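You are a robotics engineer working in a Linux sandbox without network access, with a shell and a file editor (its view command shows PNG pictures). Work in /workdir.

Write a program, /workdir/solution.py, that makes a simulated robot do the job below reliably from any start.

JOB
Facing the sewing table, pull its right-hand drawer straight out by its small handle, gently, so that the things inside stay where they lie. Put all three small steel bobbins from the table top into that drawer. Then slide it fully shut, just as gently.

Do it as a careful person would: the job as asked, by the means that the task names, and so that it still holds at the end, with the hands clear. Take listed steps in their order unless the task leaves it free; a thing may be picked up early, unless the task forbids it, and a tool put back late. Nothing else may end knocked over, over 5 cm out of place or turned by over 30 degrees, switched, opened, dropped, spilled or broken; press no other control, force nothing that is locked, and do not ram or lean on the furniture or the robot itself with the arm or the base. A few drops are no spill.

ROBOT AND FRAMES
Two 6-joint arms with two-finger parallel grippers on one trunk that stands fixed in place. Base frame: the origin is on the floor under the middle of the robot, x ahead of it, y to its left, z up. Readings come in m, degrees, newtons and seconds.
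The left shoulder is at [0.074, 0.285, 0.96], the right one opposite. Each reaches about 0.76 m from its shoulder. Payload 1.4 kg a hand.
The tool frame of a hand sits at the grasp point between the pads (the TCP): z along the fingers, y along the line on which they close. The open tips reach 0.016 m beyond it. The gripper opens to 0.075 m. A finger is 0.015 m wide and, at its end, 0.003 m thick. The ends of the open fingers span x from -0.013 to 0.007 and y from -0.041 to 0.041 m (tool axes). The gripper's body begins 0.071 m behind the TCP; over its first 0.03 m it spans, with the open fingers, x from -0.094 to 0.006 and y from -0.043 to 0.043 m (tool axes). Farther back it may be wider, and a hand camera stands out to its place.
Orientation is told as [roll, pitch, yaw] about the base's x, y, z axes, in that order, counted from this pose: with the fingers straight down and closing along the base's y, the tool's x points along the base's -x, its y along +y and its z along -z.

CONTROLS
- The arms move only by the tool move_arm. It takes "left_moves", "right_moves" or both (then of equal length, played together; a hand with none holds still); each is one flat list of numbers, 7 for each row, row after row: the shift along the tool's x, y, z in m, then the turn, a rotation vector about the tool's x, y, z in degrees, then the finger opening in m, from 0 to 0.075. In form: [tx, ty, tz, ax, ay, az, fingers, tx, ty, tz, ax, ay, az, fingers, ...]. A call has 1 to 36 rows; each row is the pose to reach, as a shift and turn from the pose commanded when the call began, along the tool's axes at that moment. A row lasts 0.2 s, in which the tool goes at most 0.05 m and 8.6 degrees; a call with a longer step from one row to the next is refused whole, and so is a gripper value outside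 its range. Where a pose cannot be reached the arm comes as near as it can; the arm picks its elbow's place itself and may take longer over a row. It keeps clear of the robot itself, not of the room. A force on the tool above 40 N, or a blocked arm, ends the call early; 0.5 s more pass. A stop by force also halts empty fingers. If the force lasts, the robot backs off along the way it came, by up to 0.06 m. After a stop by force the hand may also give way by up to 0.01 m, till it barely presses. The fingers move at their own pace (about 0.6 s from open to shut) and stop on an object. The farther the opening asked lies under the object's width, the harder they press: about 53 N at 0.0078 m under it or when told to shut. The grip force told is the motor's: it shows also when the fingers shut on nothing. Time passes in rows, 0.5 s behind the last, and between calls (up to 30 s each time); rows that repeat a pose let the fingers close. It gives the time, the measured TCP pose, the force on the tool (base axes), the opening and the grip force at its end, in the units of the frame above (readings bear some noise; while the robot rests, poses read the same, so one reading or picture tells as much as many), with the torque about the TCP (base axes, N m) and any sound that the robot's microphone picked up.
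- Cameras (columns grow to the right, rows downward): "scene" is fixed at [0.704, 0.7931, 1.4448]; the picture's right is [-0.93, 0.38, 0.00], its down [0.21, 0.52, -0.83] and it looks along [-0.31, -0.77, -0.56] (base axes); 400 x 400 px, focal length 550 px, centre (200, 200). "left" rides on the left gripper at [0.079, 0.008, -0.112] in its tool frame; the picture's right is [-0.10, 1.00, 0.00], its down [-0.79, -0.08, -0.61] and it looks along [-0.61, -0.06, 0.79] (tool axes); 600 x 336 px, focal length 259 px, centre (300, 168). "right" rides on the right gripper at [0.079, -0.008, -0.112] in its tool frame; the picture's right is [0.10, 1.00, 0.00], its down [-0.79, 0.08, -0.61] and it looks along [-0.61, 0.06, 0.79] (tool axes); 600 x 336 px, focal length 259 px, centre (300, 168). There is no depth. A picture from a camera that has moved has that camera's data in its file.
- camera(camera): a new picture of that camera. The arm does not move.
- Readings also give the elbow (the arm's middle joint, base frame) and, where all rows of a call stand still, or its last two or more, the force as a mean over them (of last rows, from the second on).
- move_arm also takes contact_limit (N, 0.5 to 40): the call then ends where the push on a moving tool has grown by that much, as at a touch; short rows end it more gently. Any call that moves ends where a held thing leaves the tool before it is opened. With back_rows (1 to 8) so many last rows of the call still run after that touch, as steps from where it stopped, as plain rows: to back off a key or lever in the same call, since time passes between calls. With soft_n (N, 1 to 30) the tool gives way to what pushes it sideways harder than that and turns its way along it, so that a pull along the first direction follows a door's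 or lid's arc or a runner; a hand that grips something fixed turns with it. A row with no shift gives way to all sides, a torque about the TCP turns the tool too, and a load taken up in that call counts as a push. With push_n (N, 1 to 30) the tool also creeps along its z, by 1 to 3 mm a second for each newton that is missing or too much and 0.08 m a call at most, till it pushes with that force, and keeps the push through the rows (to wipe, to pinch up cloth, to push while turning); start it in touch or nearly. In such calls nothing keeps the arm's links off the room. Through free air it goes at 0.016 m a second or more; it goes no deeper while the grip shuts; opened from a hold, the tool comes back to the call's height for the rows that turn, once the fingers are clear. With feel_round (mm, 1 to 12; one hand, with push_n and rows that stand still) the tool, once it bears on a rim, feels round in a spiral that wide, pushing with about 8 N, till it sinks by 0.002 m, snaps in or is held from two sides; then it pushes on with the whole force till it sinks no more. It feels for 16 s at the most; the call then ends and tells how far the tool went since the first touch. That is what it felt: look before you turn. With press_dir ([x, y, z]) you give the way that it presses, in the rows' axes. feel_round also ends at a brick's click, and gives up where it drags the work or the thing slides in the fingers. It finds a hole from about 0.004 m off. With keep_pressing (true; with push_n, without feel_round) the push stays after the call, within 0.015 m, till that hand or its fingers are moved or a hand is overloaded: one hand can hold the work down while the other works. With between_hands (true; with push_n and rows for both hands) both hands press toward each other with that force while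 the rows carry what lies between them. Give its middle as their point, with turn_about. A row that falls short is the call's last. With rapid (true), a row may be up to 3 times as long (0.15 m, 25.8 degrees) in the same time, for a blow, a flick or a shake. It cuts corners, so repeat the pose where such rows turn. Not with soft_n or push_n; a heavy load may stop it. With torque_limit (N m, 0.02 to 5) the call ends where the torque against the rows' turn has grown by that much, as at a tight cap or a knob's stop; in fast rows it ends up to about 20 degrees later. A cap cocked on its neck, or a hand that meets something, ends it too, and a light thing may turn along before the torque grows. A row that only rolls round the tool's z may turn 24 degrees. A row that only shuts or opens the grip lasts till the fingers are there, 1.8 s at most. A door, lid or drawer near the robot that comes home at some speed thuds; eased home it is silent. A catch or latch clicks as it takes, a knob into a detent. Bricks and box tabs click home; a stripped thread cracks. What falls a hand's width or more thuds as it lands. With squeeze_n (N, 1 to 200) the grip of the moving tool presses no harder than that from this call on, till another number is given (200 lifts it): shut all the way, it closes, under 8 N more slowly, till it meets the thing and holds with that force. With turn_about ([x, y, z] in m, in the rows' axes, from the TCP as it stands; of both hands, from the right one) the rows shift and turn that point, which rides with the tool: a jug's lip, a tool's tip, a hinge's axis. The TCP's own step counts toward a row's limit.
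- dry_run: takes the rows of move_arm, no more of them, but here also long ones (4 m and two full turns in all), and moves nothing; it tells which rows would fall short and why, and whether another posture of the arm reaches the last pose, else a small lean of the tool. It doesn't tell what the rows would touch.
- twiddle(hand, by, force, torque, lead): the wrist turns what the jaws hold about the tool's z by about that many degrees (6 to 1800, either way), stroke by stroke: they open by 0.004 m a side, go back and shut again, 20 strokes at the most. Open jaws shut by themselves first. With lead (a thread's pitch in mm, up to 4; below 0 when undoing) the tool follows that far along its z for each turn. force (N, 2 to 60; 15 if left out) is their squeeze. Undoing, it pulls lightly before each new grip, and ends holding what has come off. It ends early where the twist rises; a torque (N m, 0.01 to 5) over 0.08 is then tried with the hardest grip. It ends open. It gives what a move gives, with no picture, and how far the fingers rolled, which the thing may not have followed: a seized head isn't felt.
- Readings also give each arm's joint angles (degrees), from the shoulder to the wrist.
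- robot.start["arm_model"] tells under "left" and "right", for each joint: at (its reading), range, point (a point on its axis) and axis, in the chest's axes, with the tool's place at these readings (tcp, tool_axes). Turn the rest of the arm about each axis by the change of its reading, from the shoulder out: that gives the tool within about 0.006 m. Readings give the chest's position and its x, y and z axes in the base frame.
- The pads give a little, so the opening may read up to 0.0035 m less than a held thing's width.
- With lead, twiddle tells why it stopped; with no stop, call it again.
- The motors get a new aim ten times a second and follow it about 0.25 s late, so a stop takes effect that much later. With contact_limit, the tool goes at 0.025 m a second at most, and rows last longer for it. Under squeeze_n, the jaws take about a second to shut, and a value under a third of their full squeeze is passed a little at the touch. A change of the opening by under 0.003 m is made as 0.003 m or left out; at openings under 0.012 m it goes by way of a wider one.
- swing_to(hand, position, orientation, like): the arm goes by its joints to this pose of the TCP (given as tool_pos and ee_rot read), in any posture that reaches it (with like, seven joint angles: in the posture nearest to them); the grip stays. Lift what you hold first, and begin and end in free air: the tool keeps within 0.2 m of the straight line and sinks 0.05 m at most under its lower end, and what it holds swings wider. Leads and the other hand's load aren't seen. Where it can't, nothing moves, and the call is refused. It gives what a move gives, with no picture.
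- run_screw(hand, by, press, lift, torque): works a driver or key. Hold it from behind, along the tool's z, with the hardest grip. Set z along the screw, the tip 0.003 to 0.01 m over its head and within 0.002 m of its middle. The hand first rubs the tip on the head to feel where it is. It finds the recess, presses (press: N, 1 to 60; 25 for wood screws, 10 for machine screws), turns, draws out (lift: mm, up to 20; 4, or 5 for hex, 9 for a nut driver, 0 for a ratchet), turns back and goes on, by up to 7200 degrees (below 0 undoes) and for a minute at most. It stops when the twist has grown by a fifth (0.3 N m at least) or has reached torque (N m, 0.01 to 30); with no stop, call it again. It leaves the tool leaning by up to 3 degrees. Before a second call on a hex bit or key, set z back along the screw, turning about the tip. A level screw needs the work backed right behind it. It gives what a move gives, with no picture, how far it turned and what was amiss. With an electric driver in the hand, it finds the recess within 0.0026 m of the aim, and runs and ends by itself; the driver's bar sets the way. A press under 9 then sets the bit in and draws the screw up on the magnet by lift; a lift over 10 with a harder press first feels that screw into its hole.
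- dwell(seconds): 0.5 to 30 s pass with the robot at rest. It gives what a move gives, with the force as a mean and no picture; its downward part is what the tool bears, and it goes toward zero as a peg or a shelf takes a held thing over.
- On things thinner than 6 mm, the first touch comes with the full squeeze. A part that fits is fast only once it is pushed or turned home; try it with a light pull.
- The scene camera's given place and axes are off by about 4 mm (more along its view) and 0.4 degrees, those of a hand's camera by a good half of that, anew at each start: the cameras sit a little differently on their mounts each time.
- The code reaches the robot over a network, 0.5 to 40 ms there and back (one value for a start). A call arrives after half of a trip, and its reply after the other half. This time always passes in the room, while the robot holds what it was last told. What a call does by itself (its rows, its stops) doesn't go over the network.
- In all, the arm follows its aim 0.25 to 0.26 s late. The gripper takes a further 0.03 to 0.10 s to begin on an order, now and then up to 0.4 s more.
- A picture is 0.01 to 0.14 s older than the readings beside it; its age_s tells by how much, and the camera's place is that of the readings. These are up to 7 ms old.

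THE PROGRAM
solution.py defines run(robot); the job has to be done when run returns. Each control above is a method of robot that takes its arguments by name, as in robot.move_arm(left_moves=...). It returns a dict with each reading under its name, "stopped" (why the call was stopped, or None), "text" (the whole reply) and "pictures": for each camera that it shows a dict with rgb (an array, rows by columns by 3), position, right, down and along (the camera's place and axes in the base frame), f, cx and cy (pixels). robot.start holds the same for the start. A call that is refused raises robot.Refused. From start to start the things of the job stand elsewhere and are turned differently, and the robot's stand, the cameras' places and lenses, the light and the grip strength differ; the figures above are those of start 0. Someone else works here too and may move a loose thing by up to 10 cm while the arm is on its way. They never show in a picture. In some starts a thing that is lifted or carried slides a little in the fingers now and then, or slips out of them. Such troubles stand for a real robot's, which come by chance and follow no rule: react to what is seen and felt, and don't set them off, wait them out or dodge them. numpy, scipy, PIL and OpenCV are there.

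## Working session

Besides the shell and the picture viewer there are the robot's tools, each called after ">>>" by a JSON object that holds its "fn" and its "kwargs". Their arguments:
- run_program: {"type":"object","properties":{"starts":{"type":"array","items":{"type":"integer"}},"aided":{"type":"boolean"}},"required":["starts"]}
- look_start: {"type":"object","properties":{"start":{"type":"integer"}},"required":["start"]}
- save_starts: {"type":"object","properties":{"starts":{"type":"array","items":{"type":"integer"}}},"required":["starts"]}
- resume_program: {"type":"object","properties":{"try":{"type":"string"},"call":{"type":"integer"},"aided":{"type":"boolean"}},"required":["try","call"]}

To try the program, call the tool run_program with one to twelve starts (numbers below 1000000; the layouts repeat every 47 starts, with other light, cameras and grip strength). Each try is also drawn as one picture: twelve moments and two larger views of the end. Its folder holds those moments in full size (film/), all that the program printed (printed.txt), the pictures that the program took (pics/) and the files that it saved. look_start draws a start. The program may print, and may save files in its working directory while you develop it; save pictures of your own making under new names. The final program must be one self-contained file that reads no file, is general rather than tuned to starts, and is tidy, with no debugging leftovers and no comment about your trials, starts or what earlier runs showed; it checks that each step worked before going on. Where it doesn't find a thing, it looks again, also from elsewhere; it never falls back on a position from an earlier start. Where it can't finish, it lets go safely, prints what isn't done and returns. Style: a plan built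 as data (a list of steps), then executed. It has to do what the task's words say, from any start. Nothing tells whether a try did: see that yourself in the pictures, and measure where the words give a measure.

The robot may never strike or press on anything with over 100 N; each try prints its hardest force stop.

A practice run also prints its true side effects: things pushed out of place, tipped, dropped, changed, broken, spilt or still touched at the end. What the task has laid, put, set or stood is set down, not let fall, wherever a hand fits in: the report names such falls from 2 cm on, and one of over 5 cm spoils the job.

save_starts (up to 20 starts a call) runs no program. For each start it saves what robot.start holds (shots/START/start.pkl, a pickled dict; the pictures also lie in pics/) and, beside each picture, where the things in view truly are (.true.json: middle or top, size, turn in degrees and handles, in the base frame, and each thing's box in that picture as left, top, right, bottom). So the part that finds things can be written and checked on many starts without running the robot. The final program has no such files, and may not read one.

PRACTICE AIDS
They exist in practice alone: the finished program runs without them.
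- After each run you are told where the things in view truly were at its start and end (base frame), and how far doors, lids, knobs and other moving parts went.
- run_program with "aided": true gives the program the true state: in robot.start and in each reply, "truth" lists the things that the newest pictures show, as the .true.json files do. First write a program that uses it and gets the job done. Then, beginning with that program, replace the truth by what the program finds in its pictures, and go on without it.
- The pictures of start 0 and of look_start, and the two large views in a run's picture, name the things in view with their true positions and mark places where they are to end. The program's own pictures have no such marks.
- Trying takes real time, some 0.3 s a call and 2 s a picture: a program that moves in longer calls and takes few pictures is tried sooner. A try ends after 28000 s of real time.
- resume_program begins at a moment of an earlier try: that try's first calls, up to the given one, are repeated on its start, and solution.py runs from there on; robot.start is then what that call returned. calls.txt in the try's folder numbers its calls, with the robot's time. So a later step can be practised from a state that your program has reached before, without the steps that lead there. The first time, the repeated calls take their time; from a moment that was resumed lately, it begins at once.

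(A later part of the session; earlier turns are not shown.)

```bash
cd /workdir && cat dev/p1*.py
```

```text
"""Open the sewing table's right-hand drawer, put the three bobbins in, and shut it.

The table is found by its edges.  Every hand picture then refines one estimate that holds the
table's place, the drawer's opening, the bobbins' places and the errors of the arms and cameras.

Things are placed in the table's frame: its origin is on the floor under the middle of the shut
drawer's handle, u runs into the table, v to the left of someone facing it, z up.
"""
import copy
import re
from collections import namedtuple

import cv2
import numpy as np
from scipy import ndimage
from scipy.spatial.transform import Rotation

# ---------------------------------------------------------------- sizes of the things (m)

TOP_Z = 0.75
HANDLE, BAR_RADIUS = np.array([0.0, 0.0, 0.67]), 0.005
TOP = np.array([[0.014, -0.335, 0.72], [0.594, 0.865, TOP_Z]])
FRONT = np.array([[0.034, -0.262, 0.622], [0.052, 0.262, 0.717]])
LEFT_FRONT = FRONT + [0, 0.53, 0]
LEG = np.array([[0.034, -0.315, 0.45], [0.084, -0.265, 0.72]])
FRAME = np.array([[0.055, -0.305, 0.63], [0.574, 0.835, 0.72]])
MACHINE = np.array([[0.25, -0.08, TOP_Z], [0.6, 0.865, 1.11]])
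WHEEL = np.array([[0.31, -0.1, 0.93], [0.415, -0.08, 1.03]])
BENCH = np.array([[0.0, -1.7, 0.72], [0.6, -0.415, 0.85]])
INSIDE = np.array([[0.064, -0.2385, 0.636], [0.46, 0.2385, 0.706]])
WALL = 0.012
PULL, AJAR = 0.30, 0.04
STRONGEST, RUNNER = 32, 0.001
DRAG_PRESS = 3
TRUNK = np.array([[[-0.15, -0.4, 0.8], [0.16, 0.4, 0.86]], [[-0.085, -0.085, 0], [0.085, 0.085, 0.8]]])
BOBBIN_RADIUS, BOBBIN_HEIGHT = 0.011, 0.014

U, V, Z = np.eye(3)
WIDE, HANDLE_OPENING, BOBBIN_OPENING = 0.075, 0.036, 0.042


class Setback(Exception):
    """An attempt at a step did not work."""


# ---------------------------------------------------------------- geometry

def unit(v):
    return v / np.maximum(np.linalg.norm(v, axis=-1, keepdims=True), 1e-12)


def spin(axis, angle):
    """Rotation matrices about the coordinate axis 0, 1 or 2."""
    c, s = np.cos(angle), np.sin(angle)
    m = np.zeros(np.shape(angle) + (3, 3))
    a, b = (axis + 1) % 3, (axis + 2) % 3
    m[..., axis, axis] = 1
    m[..., a, a], m[..., a, b], m[..., b, a], m[..., b, b] = c, -s, s, c
    return m


FINGERS_DOWN = np.diag([-1.0, 1.0, -1.0])


def aim(heading, dip, roll=0.0):
    """Tool axes for fingers that point to a heading and dip below the level (degrees)."""
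    heading, dip, roll = (np.radians(np.asarray(a, float)) for a in (heading, dip, roll))
    return spin(2, heading) @ spin(1, dip - np.pi / 2) @ FINGERS_DOWN @ spin(2, roll)


def grid(*axes):
    return [a.ravel() for a in np.meshgrid(*axes, indexing="ij")]


def nearest(point, others):
    """The level distance to the nearest of some other points, and its index."""
    return min(((np.hypot(*(point - other)[:2]), k) for k, other in enumerate(others)), default=(np.inf, 0))


def box_distance(points, box):
    """Signed distance of points from an upright box."""
    d = np.abs(points - box.mean(0)) - (box[1] - box[0]) / 2
    return np.linalg.norm(np.maximum(d, 0), axis=-1) + np.minimum(d.max(-1), 0)


def in_sight(points, eye, boxes):
    """Which points no box hides from the eye."""
    ray = points - eye
    ray = np.where(np.abs(ray) < 1e-9, 1e-9, ray)
    free = np.ones(len(points), bool)
    for low, high in boxes:
        a, b = (low + 3e-4 - eye) / ray, (high - 3e-4 - eye) / ray
        enter, leave = np.minimum(a, b).max(1), np.maximum(a, b).min(1)
        free &= ~((enter < leave) & (leave > 0) & (enter < 1))
    return free


def along_line(a, b, step):
    """Points on a segment, with its direction at each."""
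    a, b = np.asarray(a, float), np.asarray(b, float)
    count = max(2, int(np.linalg.norm(b - a) / step))
    share = (np.arange(count)[:, None] + 0.5) / count
    return np.hstack([a + share * (b - a), np.tile(unit(b - a), (count, 1))])


def box_edges(box, step):
    lines = []
    for axis in range(3):
        for i, j in ((0, 0), (0, 1), (1, 0), (1, 1)):
            a = box[0].copy()
            a[(axis + 1) % 3], a[(axis + 2) % 3] = box[i, (axis + 1) % 3], box[j, (axis + 2) % 3]
            b = a.copy()
            b[axis] = box[1, axis]
            lines.append(along_line(a, b, step))
    return np.vstack(lines)


# ---------------------------------------------------------------- the arms

class Chain:
    """Kinematics of one arm.  Angles are in radians, from the posture with the upper arm upright
    and the fingers down; all functions take whole arrays of postures or poses."""

    UPPER, FOREARM, WRIST = 0.264, np.array([0.245, 0.0, 0.06]), 0.074
    HAND = np.array([0.044, 0.0, 0.1663])
    JOINTS = [0, 1, 3, 4, 5, 6]
    ZERO = np.array([0, 0, 90, 90, 90, 0])
    KINK = np.arctan2(FOREARM[2], FOREARM[0])

    def __init__(self, start, side):
        model, chest = start["arm_model"][side], np.array(start["chest position"])
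        self.base = chest + [*model["point"][0][:2], model["point"][1][2]]
        self.sign = np.array([-1, 1, 1, 1, 1, 1] if side == "left" else [1, 1, 1, 1, -1, -1])
        self.limits = np.sort([self.angles(r) for r in np.transpose(model["range"])], axis=0)

    def angles(self, reading):
        return np.radians(self.sign * (np.asarray(reading)[self.JOINTS] - self.ZERO))

    def links(self, q):
        """Elbow, forearm end, wrist centre, wrist axes, TCP and tool axes."""
        q = np.moveaxis(q, -1, 0)
        axes = spin(2, q[0])
        shoulder = self.base + 0.02 * axes[..., 0]
        axes = axes @ spin(1, q[1])
        elbow = shoulder + self.UPPER * axes[..., 2]
        axes = axes @ spin(1, q[2])
        end = elbow + axes @ self.FOREARM
        axes = axes @ spin(1, q[3])
        wrist = end - self.WRIST * axes[..., 2]
        tool = axes @ spin(0, q[4]) @ spin(2, q[5]) @ FINGERS_DOWN
        return elbow, end, wrist, axes, wrist + tool @ self.HAND, tool

    def pose(self, q):
        return self.links(q)[-2:]

    def solve(self, position, tool):
        """Angles for a pose, and how much reach is left over (m)."""
        wrist = position - tool @ self.HAND - self.base
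        turn = np.arctan2(wrist[..., 1], wrist[..., 0])
        m = spin(2, -turn) @ tool @ FINGERS_DOWN
        pitch = np.arctan2(m[..., 0, 2], m[..., 2, 2])
        out = np.hypot(wrist[..., 0], wrist[..., 1]) - 0.02 + self.WRIST * np.sin(pitch)
        up = wrist[..., 2] + self.WRIST * np.cos(pitch)
        a, b, span = self.UPPER, np.linalg.norm(self.FOREARM), np.hypot(out, up)
        bend = np.arccos(np.clip((span ** 2 - a * a - b * b) / (2 * a * b), -1, 1))
        lean = np.arctan2(out, up) - np.arctan2(b * np.sin(bend), a + b * np.cos(bend))
        elbow = bend - np.pi / 2 + self.KINK
        q = [turn, lean, elbow, pitch - lean - elbow,
             -np.arcsin(np.clip(m[..., 1, 2], -1, 1)), np.arctan2(m[..., 1, 0], m[..., 1, 1])]
        return np.stack(np.broadcast_arrays(*q), -1), a + b - span

    def room(self, q):
        """Degrees left to the nearest joint stop."""
        return np.degrees(np.minimum(q - self.limits[0], self.limits[1] - q).min(-1))


# The outline of a finger: z, the x of its slanted edge and its thickness (tool frame).
FINGER = np.array([[0.0135, -0.006, 0.003], [0.008, -0.011, 0.004], [-0.012, -0.027, 0.008],
                   [-0.034, -0.040, 0.017], [-0.050, -0.052, 0.023], [-0.071, -0.094, 0.024]])
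FINGER_BACK = 0.007


def finger_outline(opening):
    """Points on the fingers' outline as the hand camera sees it, with the outline's direction."""
    lines = []
    for side in (-1, 1):
        outer = [(FINGER_BACK, side * (opening / 2 + thick), z) for z, _, thick in FINGER[1:5]]
        inner = [(x, side * opening / 2, z) for z, x, _ in FINGER[1:4]]
        for line in (outer, inner):
            lines += [along_line(a, b, 0.003) for a, b in zip(line, line[1:])]
    return np.vstack(lines)


# ---------------------------------------------------------------- pictures

class Picture:
    """A picture with its edge maps.  A hand's picture also keeps the arm's readings."""

    TURNS = 12

    def __init__(self, data, side=None, angles=None, opening=None):
        self.side, self.angles, self.opening = side, angles, opening
        self.rgb = np.asarray(data["rgb"], np.float32)
        self.size = np.array(self.rgb.shape[1::-1])
        self.focal, self.centre = data["f"], np.array([data["cx"], data["cy"]]) - 0.5
        self.eye = np.array(data["position"], float)
        self.axes = Rotation.from_matrix(np.transpose([data["right"], data["down"], data["along"]])).as_matrix()
        self.tint = -np.diff(np.log(cv2.GaussianBlur(self.rgb, (0, 0), 0.6) + 4), axis=2)
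        smooth = cv2.GaussianBlur(np.log(self.rgb + 20), (0, 0), 0.8)
        self.gx, self.gy = (cv2.Sobel(smooth, cv2.CV_32F, *order) / 8 for order in ((1, 0), (0, 1)))
        self.hidden = np.zeros(self.rgb.shape[:2], bool)
        self.maps = {}

    def project(self, points, eye, axes):
        d = (points - eye) @ axes
        return self.centre + self.focal * d[..., :2] / np.maximum(d[..., 2:], 1e-3)

    def cells(self, pixels):
        """Row and column of pixels, and whether the room is in view there."""
        inside = ((pixels > 2) & (pixels < self.size - 3)).all(-1)
        at = np.clip(pixels + 0.5, 0, self.size - 1).astype(int)
        return at[..., 1], at[..., 0], inside & ~self.hidden[at[..., 1], at[..., 0]]

    @staticmethod
    def sample(image, pixels):
        x, y = np.moveaxis(pixels.astype(np.float32), -1, 0)
        return cv2.remap(image, x, y, cv2.INTER_LINEAR, borderMode=cv2.BORDER_REPLICATE)

    def edge_score(self, pixels, normals, blur):
        """How much more like an edge across the normal each pixel is than its surroundings."""
        if blur not in self.maps:
            layers = []
            for turn in np.arange(self.TURNS) * np.pi / self.TURNS:
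                c, s = np.float32(np.cos(turn)), np.float32(np.sin(turn))
                across = np.linalg.norm(c * self.gx + s * self.gy, axis=2)
                along = np.linalg.norm(c * self.gy - s * self.gx, axis=2)
                edge = np.clip((across - 1.5 * along - 0.01) / 0.05, 0, 1)
                edge = cv2.GaussianBlur(edge, (0, 0), blur) - cv2.GaussianBlur(edge, (0, 0), 8 + blur)
                layers.append(np.round(np.clip(edge * (1 + blur) / 2, -1.27, 1.27) * 100).astype(np.int8))
            self.maps[blur] = np.array(layers)
        turn = np.round(np.arctan2(normals[..., 1], normals[..., 0]) / np.pi * self.TURNS).astype(int)
        row, column, seen = self.cells(pixels)
        return self.maps[blur][turn % self.TURNS, row, column] * seen / np.float32(100)

    def nearest_edge(self, pixels, normals, reach):
        """Offset along the normal to the best edge within reach, and that edge's strength."""
        steps = np.arange(-reach, reach + 0.1, 0.5)
        line = pixels[:, None] + steps[:, None] * normals[:, None]
        strength = np.linalg.norm(self.sample(self.gx, line) * normals[:, None, :1]
                                  + self.sample(self.gy, line) * normals[:, None, 1:], axis=2)
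        best = (strength * np.exp(-0.5 * (steps / reach) ** 2)).argmax(1).clip(1, len(steps) - 2)
        a, b, c = (strength[np.arange(len(best)), best + k] for k in (-1, 0, 1))
        shift = np.clip(0.5 * (a - c) / np.minimum(a - 2 * b + c, -1e-9), -1, 1)
        return steps[best] + 0.5 * shift, b * (b >= np.maximum(a, c) - 0.003)


def normals_of(pixels, ahead):
    tangent = unit(ahead - pixels)
    return np.stack([-tangent[..., 1], tangent[..., 0]], -1)


def table_edges(eye, opened, step):
    """The table's edges that an eye can see: point, direction, whether it moves with the drawer,
    and on which side the table lies where the edge is part of its outline (else 0)."""
    front = FRONT - opened * U
    fixed = np.vstack([box_edges(box, step) for box in (TOP, LEFT_FRONT, LEG)])
    fixed = fixed[(fixed[:, 1] < 0.6) & (fixed[:, 2] > LEG[0, 2])]
    handle = HANDLE - opened * U
    bar = [handle + way * BAR_RADIUS * unit(np.cross(handle - eye, V)) for way in (-1, 1)]
    edges = np.vstack([fixed, box_edges(front, step), *(along_line(a - 0.05 * V, a + 0.05 * V, step / 2) for a in bar)])
    moves = np.arange(len(edges)) >= len(fixed)
    body = np.array([front[0] + [0.018, 0.015, 0.008], [FRAME[0, 0], 0.247, 0.70]])
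    wood = [TOP, LEFT_FRONT, LEG, FRAME, front, body]
    seen = in_sight(edges[:, :3], eye, wood + [MACHINE, BENCH])
    edges, moves = edges[seen], moves[seen]
    ray = unit(edges[:, :3] - eye)
    aside = 0.012 * unit(np.cross(ray, edges[:, 3:]))
    side = sum(way * ~in_sight(eye + 3 * (ray + way * aside), eye, wood) for way in (-1, 1))
    return np.column_stack([edges, side]), moves


def table_places(picture, count):
    """The places (x, y and turn in the base frame) at which the table's edges fit a picture best."""
    xs, ys, turns = np.arange(0.45, 0.9, 0.01), np.arange(-0.35, 0.3, 0.01), np.radians(np.arange(-75, 16, 2))
    origins = np.column_stack([*grid(xs, ys), np.zeros(len(xs) * len(ys))])[:, None]
    scores = []
    for axes in spin(2, turns):
        edges = table_edges((picture.eye - origins.mean((0, 1))) @ axes, 0, 0.035)[0]
        pixels, ahead = (picture.project(origins + points @ axes.T, picture.eye, picture.axes)
                         for points in (edges[:, :3], edges[:, :3] + 0.005 * edges[:, 3:6]))
        length = np.minimum(np.linalg.norm(ahead - pixels, axis=-1), 5)
        weight = length * picture.cells(pixels)[2] * np.where(edges[:, 6], 1, 0.5)
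        fit = picture.edge_score(pixels, normals_of(pixels, ahead), 4)
        scores.append((fit * weight).sum(1) / np.sqrt(weight.sum(1) + 30))
    scores = np.reshape(scores, (len(turns), len(xs), len(ys)))
    peaks = np.argwhere(scores == ndimage.maximum_filter(scores, 7))
    turn, x, y = peaks[np.argsort(-scores[tuple(peaks.T)])[:count]].T
    return np.column_stack([xs[x], ys[y], turns[turn]])


def bobbin_rims(toward_eye):
    """Points, with directions, on a bobbin's upper rim, its hole and the near part of its lower rim."""
    near = np.arctan2(toward_eye[1], toward_eye[0])
    rims = []
    for radius, z, angles in ((BOBBIN_RADIUS, 1, np.arange(0, 360, 12)), (0.0033, 1, np.arange(0, 360, 36)),
                              (BOBBIN_RADIUS, -1, np.arange(-72, 73, 12))):
        axes = spin(2, near + np.radians(angles))
        rims.append(np.hstack([radius * axes[..., 0] + z * BOBBIN_HEIGHT / 2 * Z, axes[..., 1]]))
    return np.vstack(rims)


class Overview:
    """A picture laid out on the level of the tops of bobbins that lie on a box, a millimetre to the cell."""

    SURE, LIKELY = 2.4, 1.2

    def __init__(self, picture, eye, axes, area, screens):
        self.picture, self.eye, self.axes, self.screens = picture, eye, axes, screens
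        u, v = np.meshgrid(*(np.arange(low - 0.03, high + 0.03, 0.001) for low, high in area.T[:2]), indexing="ij")
        self.points = np.dstack([u, v, np.full(u.shape, area[1, 2] + BOBBIN_HEIGHT)])
        self.within = box_distance(self.points[..., :2], area[:, :2]) < 0
        behind = eye + (self.points - eye) * (eye[2] - area[1, 2]) / (eye[2] - self.points[..., 2:])
        self.backed = box_distance(behind[..., :2], area[:, :2]) < -0.003
        self.seen = self.shows(self.points.reshape(-1, 3)).reshape(u.shape)
        pixels = picture.project(self.points, eye, axes)
        self.tint = picture.sample(picture.tint, pixels)
        self.light = np.log(picture.sample(picture.rgb, pixels).mean(2) + 5)

    def shows(self, points):
        """Which points are in view, and seen steeply enough from above for their distance."""
        ray = self.eye - points
        plain = ray[:, 2] > 0.15 * np.linalg.norm(ray, axis=1) + 0.6 * (ray ** 2).sum(1)
        pixels = self.picture.project(points, self.eye, self.axes)
        return plain & self.picture.cells(pixels)[2] & in_sight(points, self.eye, self.screens)

    @staticmethod
    def around(values, counted, inner, outer):
        """The mean of the counted values in a ring round each cell, and the share counted."""
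        radius = np.hypot(*np.mgrid[-outer:outer + 1, -outer:outer + 1])
        ring = ((radius >= inner) & (radius <= outer)).astype(np.float32)
        total, share = (cv2.filter2D(np.float32(a), -1, ring / ring.sum(), borderType=cv2.BORDER_CONSTANT)
                        for a in (values * counted, counted))
        return total / np.maximum(share, 0.01), share

    def fit_rims(self, centre):
        """How well a bobbin's rims fit the picture near this place, and where they fit best."""
        rims, offsets = bobbin_rims(self.eye - centre), np.arange(-6, 7) * 0.001
        centres = centre + np.column_stack(grid(offsets, offsets, [0]))
        pixels, ahead = (self.picture.project(centres[:, None] + rims[:, :3] + step * rims[:, 3:], self.eye, self.axes)
                         for step in (0, 0.002))
        fit = self.picture.edge_score(pixels, normals_of(pixels, ahead), 1).mean(1)
        return fit.max(), centres[fit.argmax()]

    def bobbins(self):
        """Scores and centres of the bobbin-sized discs of steel grey, the best first.
        A dark hole in the middle and round rims add to the score."""
        steel = np.clip((0.42 - np.abs(self.tint - 0.22).max(2)) / 0.15, 0, 1)
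        disc, whole = self.around(steel, self.seen, 0, 9)
        ring, share = self.around(steel, self.seen & self.backed, 20, 26)
        hole = self.around(self.light, self.seen, 5, 8)[0] - self.around(self.light, self.seen, 0, 2)[0]
        backed = self.around(self.backed, self.seen, 0, 12)[0]
        score = disc * (0.75 + 0.25 * backed + 0.6 * np.tanh(hole / 0.5)) - 1.5 * ring
        score = cv2.GaussianBlur(score * ((whole > 0.8) & (share > 0.15) & self.within), (0, 0), 1)
        peaks = (score > 0.3) & (score == ndimage.maximum_filter(score, 21))
        fits = [self.fit_rims(top - BOBBIN_HEIGHT / 2 * Z) for top in self.points[peaks]]
        hits = [(colour + 5 * fit, centre) for colour, (fit, centre) in zip(score[peaks], fits)]
        found, taken = [], []
        for total, centre in sorted(hits, key=lambda hit: -hit[0]):
            if nearest(centre, taken)[0] > 0.02:
                found.append((total, centre))
                foot = centre + (self.eye - centre) * BOBBIN_HEIGHT / (self.eye - centre)[2]
                taken += [centre, (centre + 2 * foot) / 3]
        return found

    def revise(self, known, least):
        """The bobbins in this picture, and those known ones whose place it does not show."""
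        hits = self.bobbins()
        found, faint = ([centre for score, centre in hits if score > limit] for limit in (least, self.LIKELY))
        unclaimed, kept = list(found), []
        for centre in sorted(known, key=lambda centre: nearest(centre, found)):
            if nearest(centre, unclaimed)[0] < 0.03:
                del unclaimed[nearest(centre, unclaimed)[1]]
            elif nearest(centre, found + kept)[0] < 0.02:
                continue
            elif nearest(centre, faint)[0] < 0.015:
                kept.append(faint[nearest(centre, faint)[1]])
            elif not self.shows(centre + 0.02 * np.array([U, V, -U, -V, Z / 2])).all():
                kept.append(centre)
        return found + kept


class Cushion:
    """Gathers from all pictures where the red pin cushion lies, which the hand has to keep clear of."""

    HALF = np.array([0.031, 0.031, 0.02])

    def __init__(self):
        u, v = np.meshgrid(np.arange(0.02, 0.56, 0.002), np.arange(-0.33, 0.1, 0.002), indexing="ij")
        self.points, self.red = np.dstack([u, v, np.full(u.shape, TOP_Z + self.HALF[2])]), np.zeros(u.shape)
        self.boxes = []

    def see(self, picture, eye, axes):
        """A place belongs to the cushion if it looks red both low down and high up."""
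        if eye[2] < TOP_Z + 0.07:
            return
        points = self.points + np.array([-0.015, 0.015])[:, None, None, None] * Z
        row, column, seen = picture.cells(picture.project(points, eye, axes))
        seen &= in_sight(self.points.reshape(-1, 3), eye, [MACHINE]).reshape(self.red.shape)
        red = (picture.tint[row, column, 0] > 0.9) & (picture.tint[row, column, 1] < 0.5)
        self.red += np.where((seen & ~red).any(0), 0.5 * (-0.5 - self.red), seen.any(0) * 0.7 * (1 - self.red))
        score = cv2.GaussianBlur(cv2.blur(self.red, (25, 25)), (0, 0), 4)
        centre = self.points[np.unravel_index(score.argmax(), score.shape)]
        self.boxes = [np.array([centre - self.HALF, centre + self.HALF])] if score.max() > 0.1 else []
```

```bash
cd /workdir && cat dev/p2.py dev/p3.py
```

```text
# ---------------------------------------------------------------- the estimate

class Estimate:
    """An extended Kalman filter over the table's place, the drawer's opening, one bobbin's place
    and, for each arm, its steady joint errors, its joints' play and its camera's mounting."""

    BIAS = np.radians([1.5, 1.5, 2.2, 2.5, 2.2, 2.8])
    PLAY = np.radians([0.25, 0.25, 0.25, 0.35, 0.35, 0.45])
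    MOUNT = [0.002, 0.002, 0.003, 0.004, 0.004, 0.004]

    def __init__(self, start, chains):
        self.chains, self.mounts, self.last = chains, {}, {}
        spread = {"table": [1, 1, 1], "drawer": [0.002], "bobbin": [1, 1], "scene": [0.005] * 3 + [0.007] * 3}
        for side in chains:
            spread.update({(side, "bias"): self.BIAS, (side, "play"): self.PLAY, (side, "mount"): self.MOUNT})
        ends = np.cumsum([len(s) for s in spread.values()])
        self.at = {name: np.arange(end - len(s), end) for (name, s), end in zip(spread.items(), ends)}
        self.mean = np.zeros(ends[-1])
        self.cov = np.diag(np.concatenate(list(spread.values())) ** 2)
        self.random = np.random.default_rng(0)
        for side, chain in chains.items():
            q = self.last[side] = chain.angles(start[side + "_joint angles"])
            tcp, tool = np.array(start[side + "_tool_pos"]), chain.pose(q)[1]
            picture = Picture(start["pictures"][side])
            self.mounts[side] = (picture.eye - tcp) @ tool, tool.T @ picture.axes
            # The joint errors turn the hand far more than they shift its tips.
            shift = np.zeros((3, len(self.mean)))
            shift[:, self.at[side, "bias"]] = (chain.pose(q + 1e-4 * np.eye(6))[0] - chain.pose(q)[0]).T / 1e-4
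            self.cov = np.linalg.inv(np.linalg.inv(self.cov) + shift.T @ shift / 0.007 ** 2)

    def __getitem__(self, name):
        return self.mean[self.at[name]]

    def spread(self, name):
        return np.sqrt(self.cov.diagonal()[self.at[name]].max())

    def reset(self, name, value, spread):
        at = self.at[name]
        self.mean[at], self.cov[at], self.cov[:, at] = value, 0, 0
        self.cov[at, at] = np.square(spread)

    def shift(self, name, change, spread):
        at = self.at[name]
        self.mean[at] += change
        self.cov[at, at] += np.square(spread)

    def arm_moved(self, side, q):
        """The play in the joints is forgotten as they turn."""
        keep = 0.9 * np.exp(-np.linalg.norm(q - self.last[side]) / 0.4)
        at, self.last[side] = self.at[side, "play"], q
        self.mean[at] *= keep
        self.cov[at] *= keep
        self.cov[:, at] *= keep
        self.cov[at, at] += (1 - keep ** 2) * self.PLAY ** 2

    def joint_error(self, side, x=None):
        x = self.mean if x is None else x
        return x[self.at[side, "bias"]] + x[self.at[side, "play"]]

    def table(self, x=None):
        """The table frame's origin and axes in the base frame."""
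        place = (self.mean if x is None else x)[self.at["table"]]
        return place * [1, 1, 0], spin(2, place[2])

    def tool(self, side, q, x=None):
        """The true TCP and tool axes in the table frame at these motor angles."""
        origin, axes = self.table(x)
        tcp, tool = self.chains[side].pose(q + self.joint_error(side, x))
        return (tcp - origin) @ axes, axes.T @ tool

    def mount(self, side, x=None):
        """The camera's place and axes in the tool frame."""
        error = (self.mean if x is None else x)[self.at[side, "mount"]]
        place, axes = self.mounts[side]
        return place + error[:3], Rotation.from_rotvec(error[3:]).as_matrix() @ axes

    def camera(self, picture, x=None):
        """The true place and axes of a picture's camera in the table frame."""
        if picture.side is None:
            (origin, axes), error = self.table(x), (self.mean if x is None else x)[self.at["scene"]]
            turn = Rotation.from_rotvec(error[3:]).as_matrix()
            return (picture.eye + error[:3] - origin) @ axes, axes.T @ turn @ picture.axes
        tcp, tool = self.tool(picture.side, picture.angles, x)
        place, axes = self.mount(picture.side, x)
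        return tcp + tool @ place, tool @ axes

    def slopes(self, predict, x):
        """Pixels for the state x, and how they change with it."""
        pixels = predict(x)
        return pixels, np.stack([(predict(x + step) - pixels) / 1e-6 for step in 1e-6 * np.eye(len(x))], -1)

    def fit_edges(self, picture, predict, edges, noise):
        """Lays a model's edges on the picture.  predict(x, points) gives the pixels of the edge
        points.  Returns the new mean and covariance and, for each point, whether it lies on an edge."""
        points, ahead = edges[:, :3], edges[:, :3] + 0.002 * edges[:, 3:6]
        pixels, slopes = self.slopes(lambda x: predict(x, points), self.mean)
        normals = normals_of(pixels, predict(self.mean, ahead))

        root = np.linalg.cholesky(self.cov + 1e-14 * np.eye(len(self.mean)))
        moves = slopes @ root
        _, size, ways = np.linalg.svd(np.einsum("nk,nkj->nj", normals, moves), full_matrices=False)
        size, ways = size[:7] / np.sqrt(len(points)), ways[:7]
        moves = moves @ ways.T
        crowd = np.zeros((1, len(size)))
        for blur, step in ((4, np.inf), (4, 6), (3, 4), (2, 2.5), (2, 1.5), (1, 1), (1, 0.5)):
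            count = 2500 if step > 3 else 800
            parents = crowd[self.random.integers(len(crowd), size=count)]
            steps = self.random.normal(size=parents.shape) * np.minimum(1.2 if step > 6 else 0.6, step / size)
            crowd = np.vstack([crowd, parents + steps])
            tried = (pixels + np.einsum("nkj,cj->cnk", moves, part) for part in np.array_split(crowd, 10))
            score = np.concatenate([picture.edge_score(part, normals, blur).mean(1) for part in tried])
            score = score - 0.003 * (crowd ** 2).sum(1)
            crowd = crowd[np.argsort(-score)[:max(8, int(12 * min(step, 5)))]]
        x = self.mean + root @ ways.T @ crowd[0]

        for reach in (4, 3, 2.5, 2):
            pixels, slopes = self.slopes(lambda x: predict(x, points), x)
            offset, strength = picture.nearest_edge(pixels, normals, reach)
            weight = picture.cells(pixels)[2] * np.clip(strength / 0.04 - 0.3, 0, 1) / noise ** 2
            rows = np.einsum("nk,nkj->nj", normals, slopes) @ root
            prior, change = np.linalg.solve(root, x - self.mean), np.zeros(len(x))
            for _ in range(5):
                trust = weight / (1 + ((offset - rows @ change) / (0.35 * reach)) ** 2)
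                information = rows.T @ (rows * trust[:, None]) + np.eye(len(x))
                change = np.linalg.solve(information, rows.T @ (trust * offset) - prior)
            x = x + root @ change
        found = (np.abs(offset - rows @ change) < 1.0) & (strength > 0.02) & (weight > 0)
        return x, root @ np.linalg.solve(information, root.T), found

    def hide_hand(self, picture):
        """Marks the part of a picture that the hand itself covers."""
        mask = np.zeros(picture.hidden.shape, np.uint8)
        half = picture.opening / 2
        parts = [[(x, y, z) for x in (-0.06, 0.016) for y in (-0.06, 0.06) for z in (-0.068, -0.1)]]
        for side in (-1, 1):
            for pair in zip(FINGER, FINGER[1:]):
                parts.append([(x, side * y, z) for z, edge, thick in pair
                              for x, y in ((edge, half), (FINGER_BACK, half), (FINGER_BACK, half + thick))])
        for part in parts:
            pixels = picture.project(np.array(part), *self.mount(picture.side))
            cv2.fillConvexPoly(mask, cv2.convexHull(np.round(pixels).astype(np.int32)), 1)
        picture.hidden = cv2.dilate(mask, np.ones((9, 9), np.uint8)) > 0

    def see_fingers(self, picture):
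        """Learns from the fingers' outline how the camera sits on the hand."""
        def predict(x, points):
            return picture.project(points, *self.mount(picture.side, x))

        mean, cov, found = self.fit_edges(picture, predict, finger_outline(picture.opening), 2.5)
        if found.mean() > 0.6:
            self.mean, self.cov = mean, cov
        self.hide_hand(picture)

    def see_table(self, picture):
        """Learns from the table's edges.  Returns the number of edge points found and missed."""
        if picture.side:
            self.arm_moved(picture.side, picture.angles)
            self.hide_hand(picture)
        eye, axes = self.camera(picture)
        opened = self["drawer"][0]
        edges, moves = table_edges(eye, opened, 0.004)
        pixels = picture.project(edges[:, :3], eye, axes)
        length = np.linalg.norm(picture.project(edges[:, :3] + 0.004 * edges[:, 3:6], eye, axes) - pixels, axis=1)
        keep = picture.cells(pixels)[2] & ((edges[:, :3] - eye) @ axes[:, 2] > 0.03)
        keep &= np.diff(np.cumsum(length * keep) // 5, prepend=0) > 0
        if keep.sum() < 25:
            return 0, 0

        def predict(x, points):
            slid = (x[self.at["drawer"]] - opened) * moves[keep, None] * U
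            return picture.project(points - slid, *self.camera(picture, x))

        mean, cov, found = self.fit_edges(picture, predict, edges[keep], 2.0)
        found = found[edges[keep, 6] != 0]
        if found.sum() > max(10, 0.45 * len(found)):
            self.mean, self.cov = mean, cov
        return int(found.sum()), int((~found).sum())

    def locate_table(self, pictures):
        """Tries each picture's best guesses at the table's place on all pictures, and adopts the
        one that fits best.  Returns False if none fits well."""
        def rate(place, spread, first):
            guess = copy.deepcopy(self)
            guess.reset("table", place, [spread, spread, 2 * spread])
            order = sorted(pictures, key=lambda picture: (picture is not first, picture.side != first.side))
            found, missed = np.sum([guess.see_table(picture) for picture in order], 0)
            return found - missed / 2, found > max(200, 1.5 * missed), guess

        guesses = [rate(place, 0.04 if first.side else 0.01, first)
                   for first in pictures[-5:] for place in table_places(first, 2)]
        guesses.append(rate(max(guesses, key=lambda rated: rated[0])[2]["table"], 0.01, pictures[-1]))
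        _, fits, best = max(guesses, key=lambda rated: rated[0])
        if fits:
            self.mean, self.cov, self.last = best.mean, best.cov, best.last
        return fits

    def bobbin(self, x=None):
        return np.append((self.mean if x is None else x)[self.at["bobbin"]], TOP_Z + BOBBIN_HEIGHT / 2)

    def see_bobbin(self, picture, expected):
        """Learns from a bobbin on the table near this place.  Returns whether its rims were found."""
        def predict(x, points):
            return picture.project(self.bobbin(x) + points, *self.camera(picture, x))

        if np.linalg.norm(expected - self.bobbin()) > 0.004:
            self.reset("bobbin", expected[:2], [0.003, 0.003])
        self.shift("bobbin", 0, [0.001, 0.001])
        mean, cov, found = self.fit_edges(picture, predict, bobbin_rims(self.camera(picture)[0] - expected), 1.5)
        if found.mean() > 0.3:
            self.mean, self.cov = mean, cov
        return found.mean() > 0.3


# ---------------------------------------------------------------- clearance

def hand_balls(opening):
    """Balls (x, y, z, radius in the tool frame) that cover the fingers and the rest of a hand."""
    fingers = []
    for z in (0.0135, 0.008, 0.0, -0.01, -0.022, -0.035, -0.048, -0.06):
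        edge, thick = (np.interp(-z, -FINGER[:, 0], FINGER[:, k]) for k in (1, 2))
        for side in (-1, 1):
            middle, radius = side * (opening + thick) / 2, thick / 2
            fingers += [(x, middle, z, radius) for x in np.linspace(edge + radius, FINGER_BACK - radius, 3)]
    body = [(x, y, -0.084, 0.013) for x in (-0.081, -0.056, -0.031, -0.006) for y in (-0.047, -0.024, 0, 0.024, 0.047)]
    body += [(-0.044, 0, z, 0.034) for z in (-0.11, -0.14)]
    body += [(x, 0, -0.121, 0.012) for x in (0.0, 0.025, 0.05)]
    body += [(0.086, y, -0.121, 0.016) for y in (-0.008, 0.008)]
    return np.array(fingers), np.array(body)


def furniture(opened):
    """Boxes that the arms keep clear of, with the drawer pulled out so far."""
    (near, right, floor), (far, left, rim) = INSIDE
    drawer = [[FRONT[0], [near, *FRONT[1, 1:]]], [[near, right, FRONT[0, 2]], [far, left, floor]],
              [[near, right - WALL, floor], [far, right, rim]], [[near, left, floor], [far, left + WALL, rim]]]
    return [TOP, FRAME, LEG, LEFT_FRONT, MACHINE, WHEEL, BENCH + [0 * Z, 0.03 * Z], *(np.array(drawer) - opened * U)]


def bobbin_box(centre):
    half = np.array([0.014, 0.014, BOBBIN_HEIGHT / 2])
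    return np.array([centre - half, centre + half])


def handle_boxes(opened):
    bar = np.array([[-BAR_RADIUS, -0.055, -BAR_RADIUS], [BAR_RADIUS, 0.055, BAR_RADIUS]])
    post = np.array([[0, -0.005, -0.005], [0.034, 0.005, 0.005]])
    return [box + HANDLE - opened * U for box in (bar, post + 0.05 * V, post - 0.05 * V)]


# ---------------------------------------------------------------- moving

class Arm:
    """Moves one arm by true poses in the table's frame."""

    STIFFNESS = np.array([80, 80, 80, 12, 10, 12])

    def __init__(self, robot, side, estimate):
        self.robot, self.side, self.estimate, self.chain = robot, side, estimate, estimate.chains[side]
        self.reply, self.opening = robot.start, WIDE
        self.command = self.home = self.angles

    def read(self, name):
        return self.reply[f"{self.side}_{name}"]

    @property
    def angles(self):
        return self.chain.angles(self.read("joint angles"))

    def at_rest(self):
        return np.abs(self.angles - self.home).max() < 0.1

    def pose(self, q=None):
        return self.estimate.tool(self.side, self.angles if q is None else q)

    def distance(self, point):
        """How far a point lies from the shoulder."""
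        origin, axes = self.estimate.table()
        return np.linalg.norm(origin + axes @ point - self.chain.base)

    def solve(self, position, tool):
        """Motor angles for true poses, and whether the arm reaches them."""
        origin, axes = self.estimate.table()
        q, spare = self.chain.solve(origin + position @ axes.T, axes @ tool)
        q = q - self.estimate.joint_error(self.side)
        bend = np.degrees(q[..., 2] + np.pi / 2 - self.chain.KINK)
        return q, (spare > 0.0005) & (bend > 8) & (self.chain.room(q) > 3)

    def spare(self, q):
        """How much reach is left over at these motor angles."""
        return self.chain.solve(*self.chain.pose(q))[1]

    def gaps(self, q, opening, boxes, fingers_avoid=None):
        """How far the fingers, and how far the rest of the arm, stay from the boxes and the trunk."""
        origin, axes = self.estimate.table()
        elbow, end, wrist, _, tcp, tool = self.chain.links(q + self.estimate.joint_error(self.side))
        fingers, hand = hand_balls(opening)
        tips, rest = (tcp[..., None, :] + balls[:, :3] @ np.swapaxes(tool, -1, -2) for balls in (fingers, hand))
        rest = np.concatenate([rest, np.stack([wrist, end, (end + elbow) / 2, elbow], -2)], -2)
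        radii = np.append(hand[:, 3], [0.055, 0.05, 0.045, 0.05])

        def gap(centres, radii, boxes):
            return np.min([box_distance(centres, box) - radii for box in boxes], (0, -1))

        return (gap((tips - origin) @ axes, fingers[:, 3], fingers_avoid or boxes),
                np.minimum(gap((rest - origin) @ axes, radii, boxes), gap(rest, radii, TRUNK)))

    def play(self, commands, opening=None):
        """Sends motor angles, one set a row."""
        self.opening = self.opening if opening is None else min(opening, WIDE)
        for first in range(0, len(commands), 36):
            part = np.array(commands[first:first + 36])
            (tcp, tool), (places, tools) = self.chain.pose(self.command), self.chain.pose(part)
            turns = Rotation.from_matrix(tool.T @ tools).as_rotvec(degrees=True)
            rows = np.column_stack([(places - tcp) @ tool, turns, np.full(len(part), self.opening)])
            self.reply = self.robot.move_arm(**{self.side + "_moves": rows.ravel().tolist()})
            short = re.search(r"as far as the arm can: row (\d+)", self.reply["text"])
            if self.reply["stopped"]:
                self.command = self.angles
                raise Setback(f"the {self.side} arm was stopped ({self.reply['stopped']})")
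            if short:
                self.command = [self.command, *part][int(short[1]) - 1]
                raise Setback(f"the {self.side} arm does not reach a pose")
            self.command = part[-1]

    def lag(self, q):
        """How far friction lets the joints trail their commands; the shoulder's grows with the arm's reach."""
        reach = np.linalg.norm((self.chain.links(q)[2] - self.chain.base)[..., :2], axis=-1, keepdims=True)
        return np.radians([0.24, 0.15, 0.35, 0.33, 0.3, 0.3] + reach * [0, 1.45, 0, 0, 0, 0])

    def leads(self, path):
        """What the commands along a path must lead by to make up for the joints' friction.
        A joint that trails by more than expected keeps that lead for a while."""
        lead, leads = self.command - self.angles, []
        for step, lag in zip(np.diff([self.angles, *path], axis=0), self.lag(path)):
            fading = 0.04 * np.abs(step)
            lead = np.clip(lead + 8 * step, np.minimum(-lag, lead + fading), np.maximum(lag, lead - fading))
            leads.append(lead)
        return np.array(leads)

    def pace(self, path, speed):
        """Rows along a dense path of motor angles, starting and ending softly (speed in m/s)."""
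        places, tools = self.chain.pose(path)
        turns = Rotation.from_matrix(np.swapaxes(tools[:-1], 1, 2) @ tools[1:]).magnitude()
        steps = np.maximum(np.linalg.norm(np.diff(places, axis=0), axis=1), 0.33 * turns)
        way = np.concatenate([[0], np.cumsum(steps + 1e-9)])
        count = int(np.ceil(way[-1] / (0.2 * speed))) + 3
        rate = np.minimum(np.minimum(np.arange(count) + 1, count - np.arange(count)), 4)
        done = way[-1] * np.cumsum(rate) / rate.sum()
        return np.transpose([np.interp(done, way, joint) for joint in path.T])

    def follow(self, path, speed, opening=None):
        """Follows a path through free air, where the command cannot be far from the joints."""
        most = 2 * self.lag(self.angles) + 0.005
        self.command = self.angles + np.clip(self.command - self.angles, -most, most)
        rows = self.pace(path, speed)
        self.play(rows + self.leads(rows), opening)

    def line(self, position, tool=None):
        """Motor angles along the straight line to a true pose."""
        start, axes = self.pose()
        share = np.linspace(0, 1, 30)[:, None]
        turn = Rotation.from_matrix(axes.T @ (axes if tool is None else tool)).as_rotvec()
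        return self.solve(start + share * (position - start), axes @ Rotation.from_rotvec(share * turn).as_matrix())[0]

    def slide(self, position, tool=None, speed=0.08, opening=None):
        self.follow(self.line(position, tool), speed, opening)

    def settle(self, position, tool, tolerance=0.002):
        """Slides to a true pose, and again while friction leaves the hand beside it."""
        for speed in (0.05, 0.02, 0.02, 0.02):
            if np.linalg.norm(self.pose()[0] - position) > tolerance:
                self.slide(position, tool, speed)

    def travel(self, goal, boxes, opening=None, speed=0.18, margin=0.03):
        """Goes to these motor angles by the shortest way that keeps clear of the boxes."""
        widest = max(self.read("grip_width"), opening or 0)

        def detours(q):
            place, tool = self.pose(q)
            shifts = [0.05 * Z, 0.12 * Z, -0.06 * tool[:, 2], 0.1 * Z - 0.08 * tool[:, 2], 0.2 * Z - 0.1 * tool[:, 2]]
            vias, reached = self.solve(place + shifts, tool)
            return [[]] + [[via] for via in vias[reached]]

        ways = [[self.angles, *first, *middle, *last, goal] for middle in ([], [self.home])
                for first in detours(self.angles) for last in detours(goal)]
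        ways.sort(key=lambda way: np.linalg.norm(np.diff(way, axis=0), axis=1).sum() + 0.02 * len(way))
        best, top = None, -0.015
        for way in ways:
            path = np.vstack([np.linspace(a, b, 20) for a, b in zip(way, way[1:])])
            gaps = np.minimum(*self.gaps(path, widest, boxes))
            places = self.chain.pose(path)[0]
            from_ends = np.linalg.norm(places - places[[0, -1], None], axis=-1)
            wanted = np.minimum(margin, (gaps[[0, -1], None] + 0.2 * from_ends).min(0) - 0.002)
            if (gaps - wanted).min() > top:
                best, top = path, (gaps - wanted).min()
            if top >= 0:
                break
        if best is None:
            raise Setback(f"the {self.side} arm has no clear way")
        self.follow(best, speed, opening)

    def give(self, q, direction, guide):
        """How far the joints give to a newton along a direction, and how far the TCP does.
        The stiffer a guide (m/N) holds the TCP to its line, the more it spares the soft wrist."""
        q = np.asarray(q)[..., None, :]
        levers = (self.pose(q + 1e-5 * np.eye(6))[0] - self.pose(q)[0]) / 1e-5
        turns = levers / self.STIFFNESS[:, None]
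        force = np.linalg.inv(np.swapaxes(levers, -1, -2) @ turns + guide * np.eye(3)) @ direction
        turns = (turns @ force[..., None])[..., 0] / (force @ direction)[..., None]
        return turns, (turns * (levers @ direction)).sum(-1)

    def bear(self, shift, tool, force, speed, guide=1.0):
        """Moves the hand by a shift, with these tool axes, while it bears on something with a force."""
        share = np.linspace(0, 1, 60)[:, None]
        places = self.pose()[0] + share * shift
        path = self.solve(places, tool)[0]
        lag = self.lag(path)
        commands = path + np.clip(10 * (self.solve(places + 0.002 * unit(shift), tool)[0] - path), -lag, lag)
        if force.any():
            commands += np.linalg.norm(force) * self.give(path, unit(force), guide)[0]
        fade = np.clip(1 - share * max(1, np.linalg.norm(shift) / 0.01), 0, 1)
        self.play(self.pace(commands + fade * (self.command - commands[0]), speed))

    def relax(self):
        """Takes the load off the hand."""
        self.play(self.pace(np.linspace(self.command, self.angles, 10), 0.06))

    def grip(self, opening):
        self.play([self.command] * 2, opening)

    def photograph(self):
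        picture = self.robot.camera(camera=self.side)["pictures"][self.side]
        return Picture(picture, self.side, self.angles, self.read("grip_width"))
```

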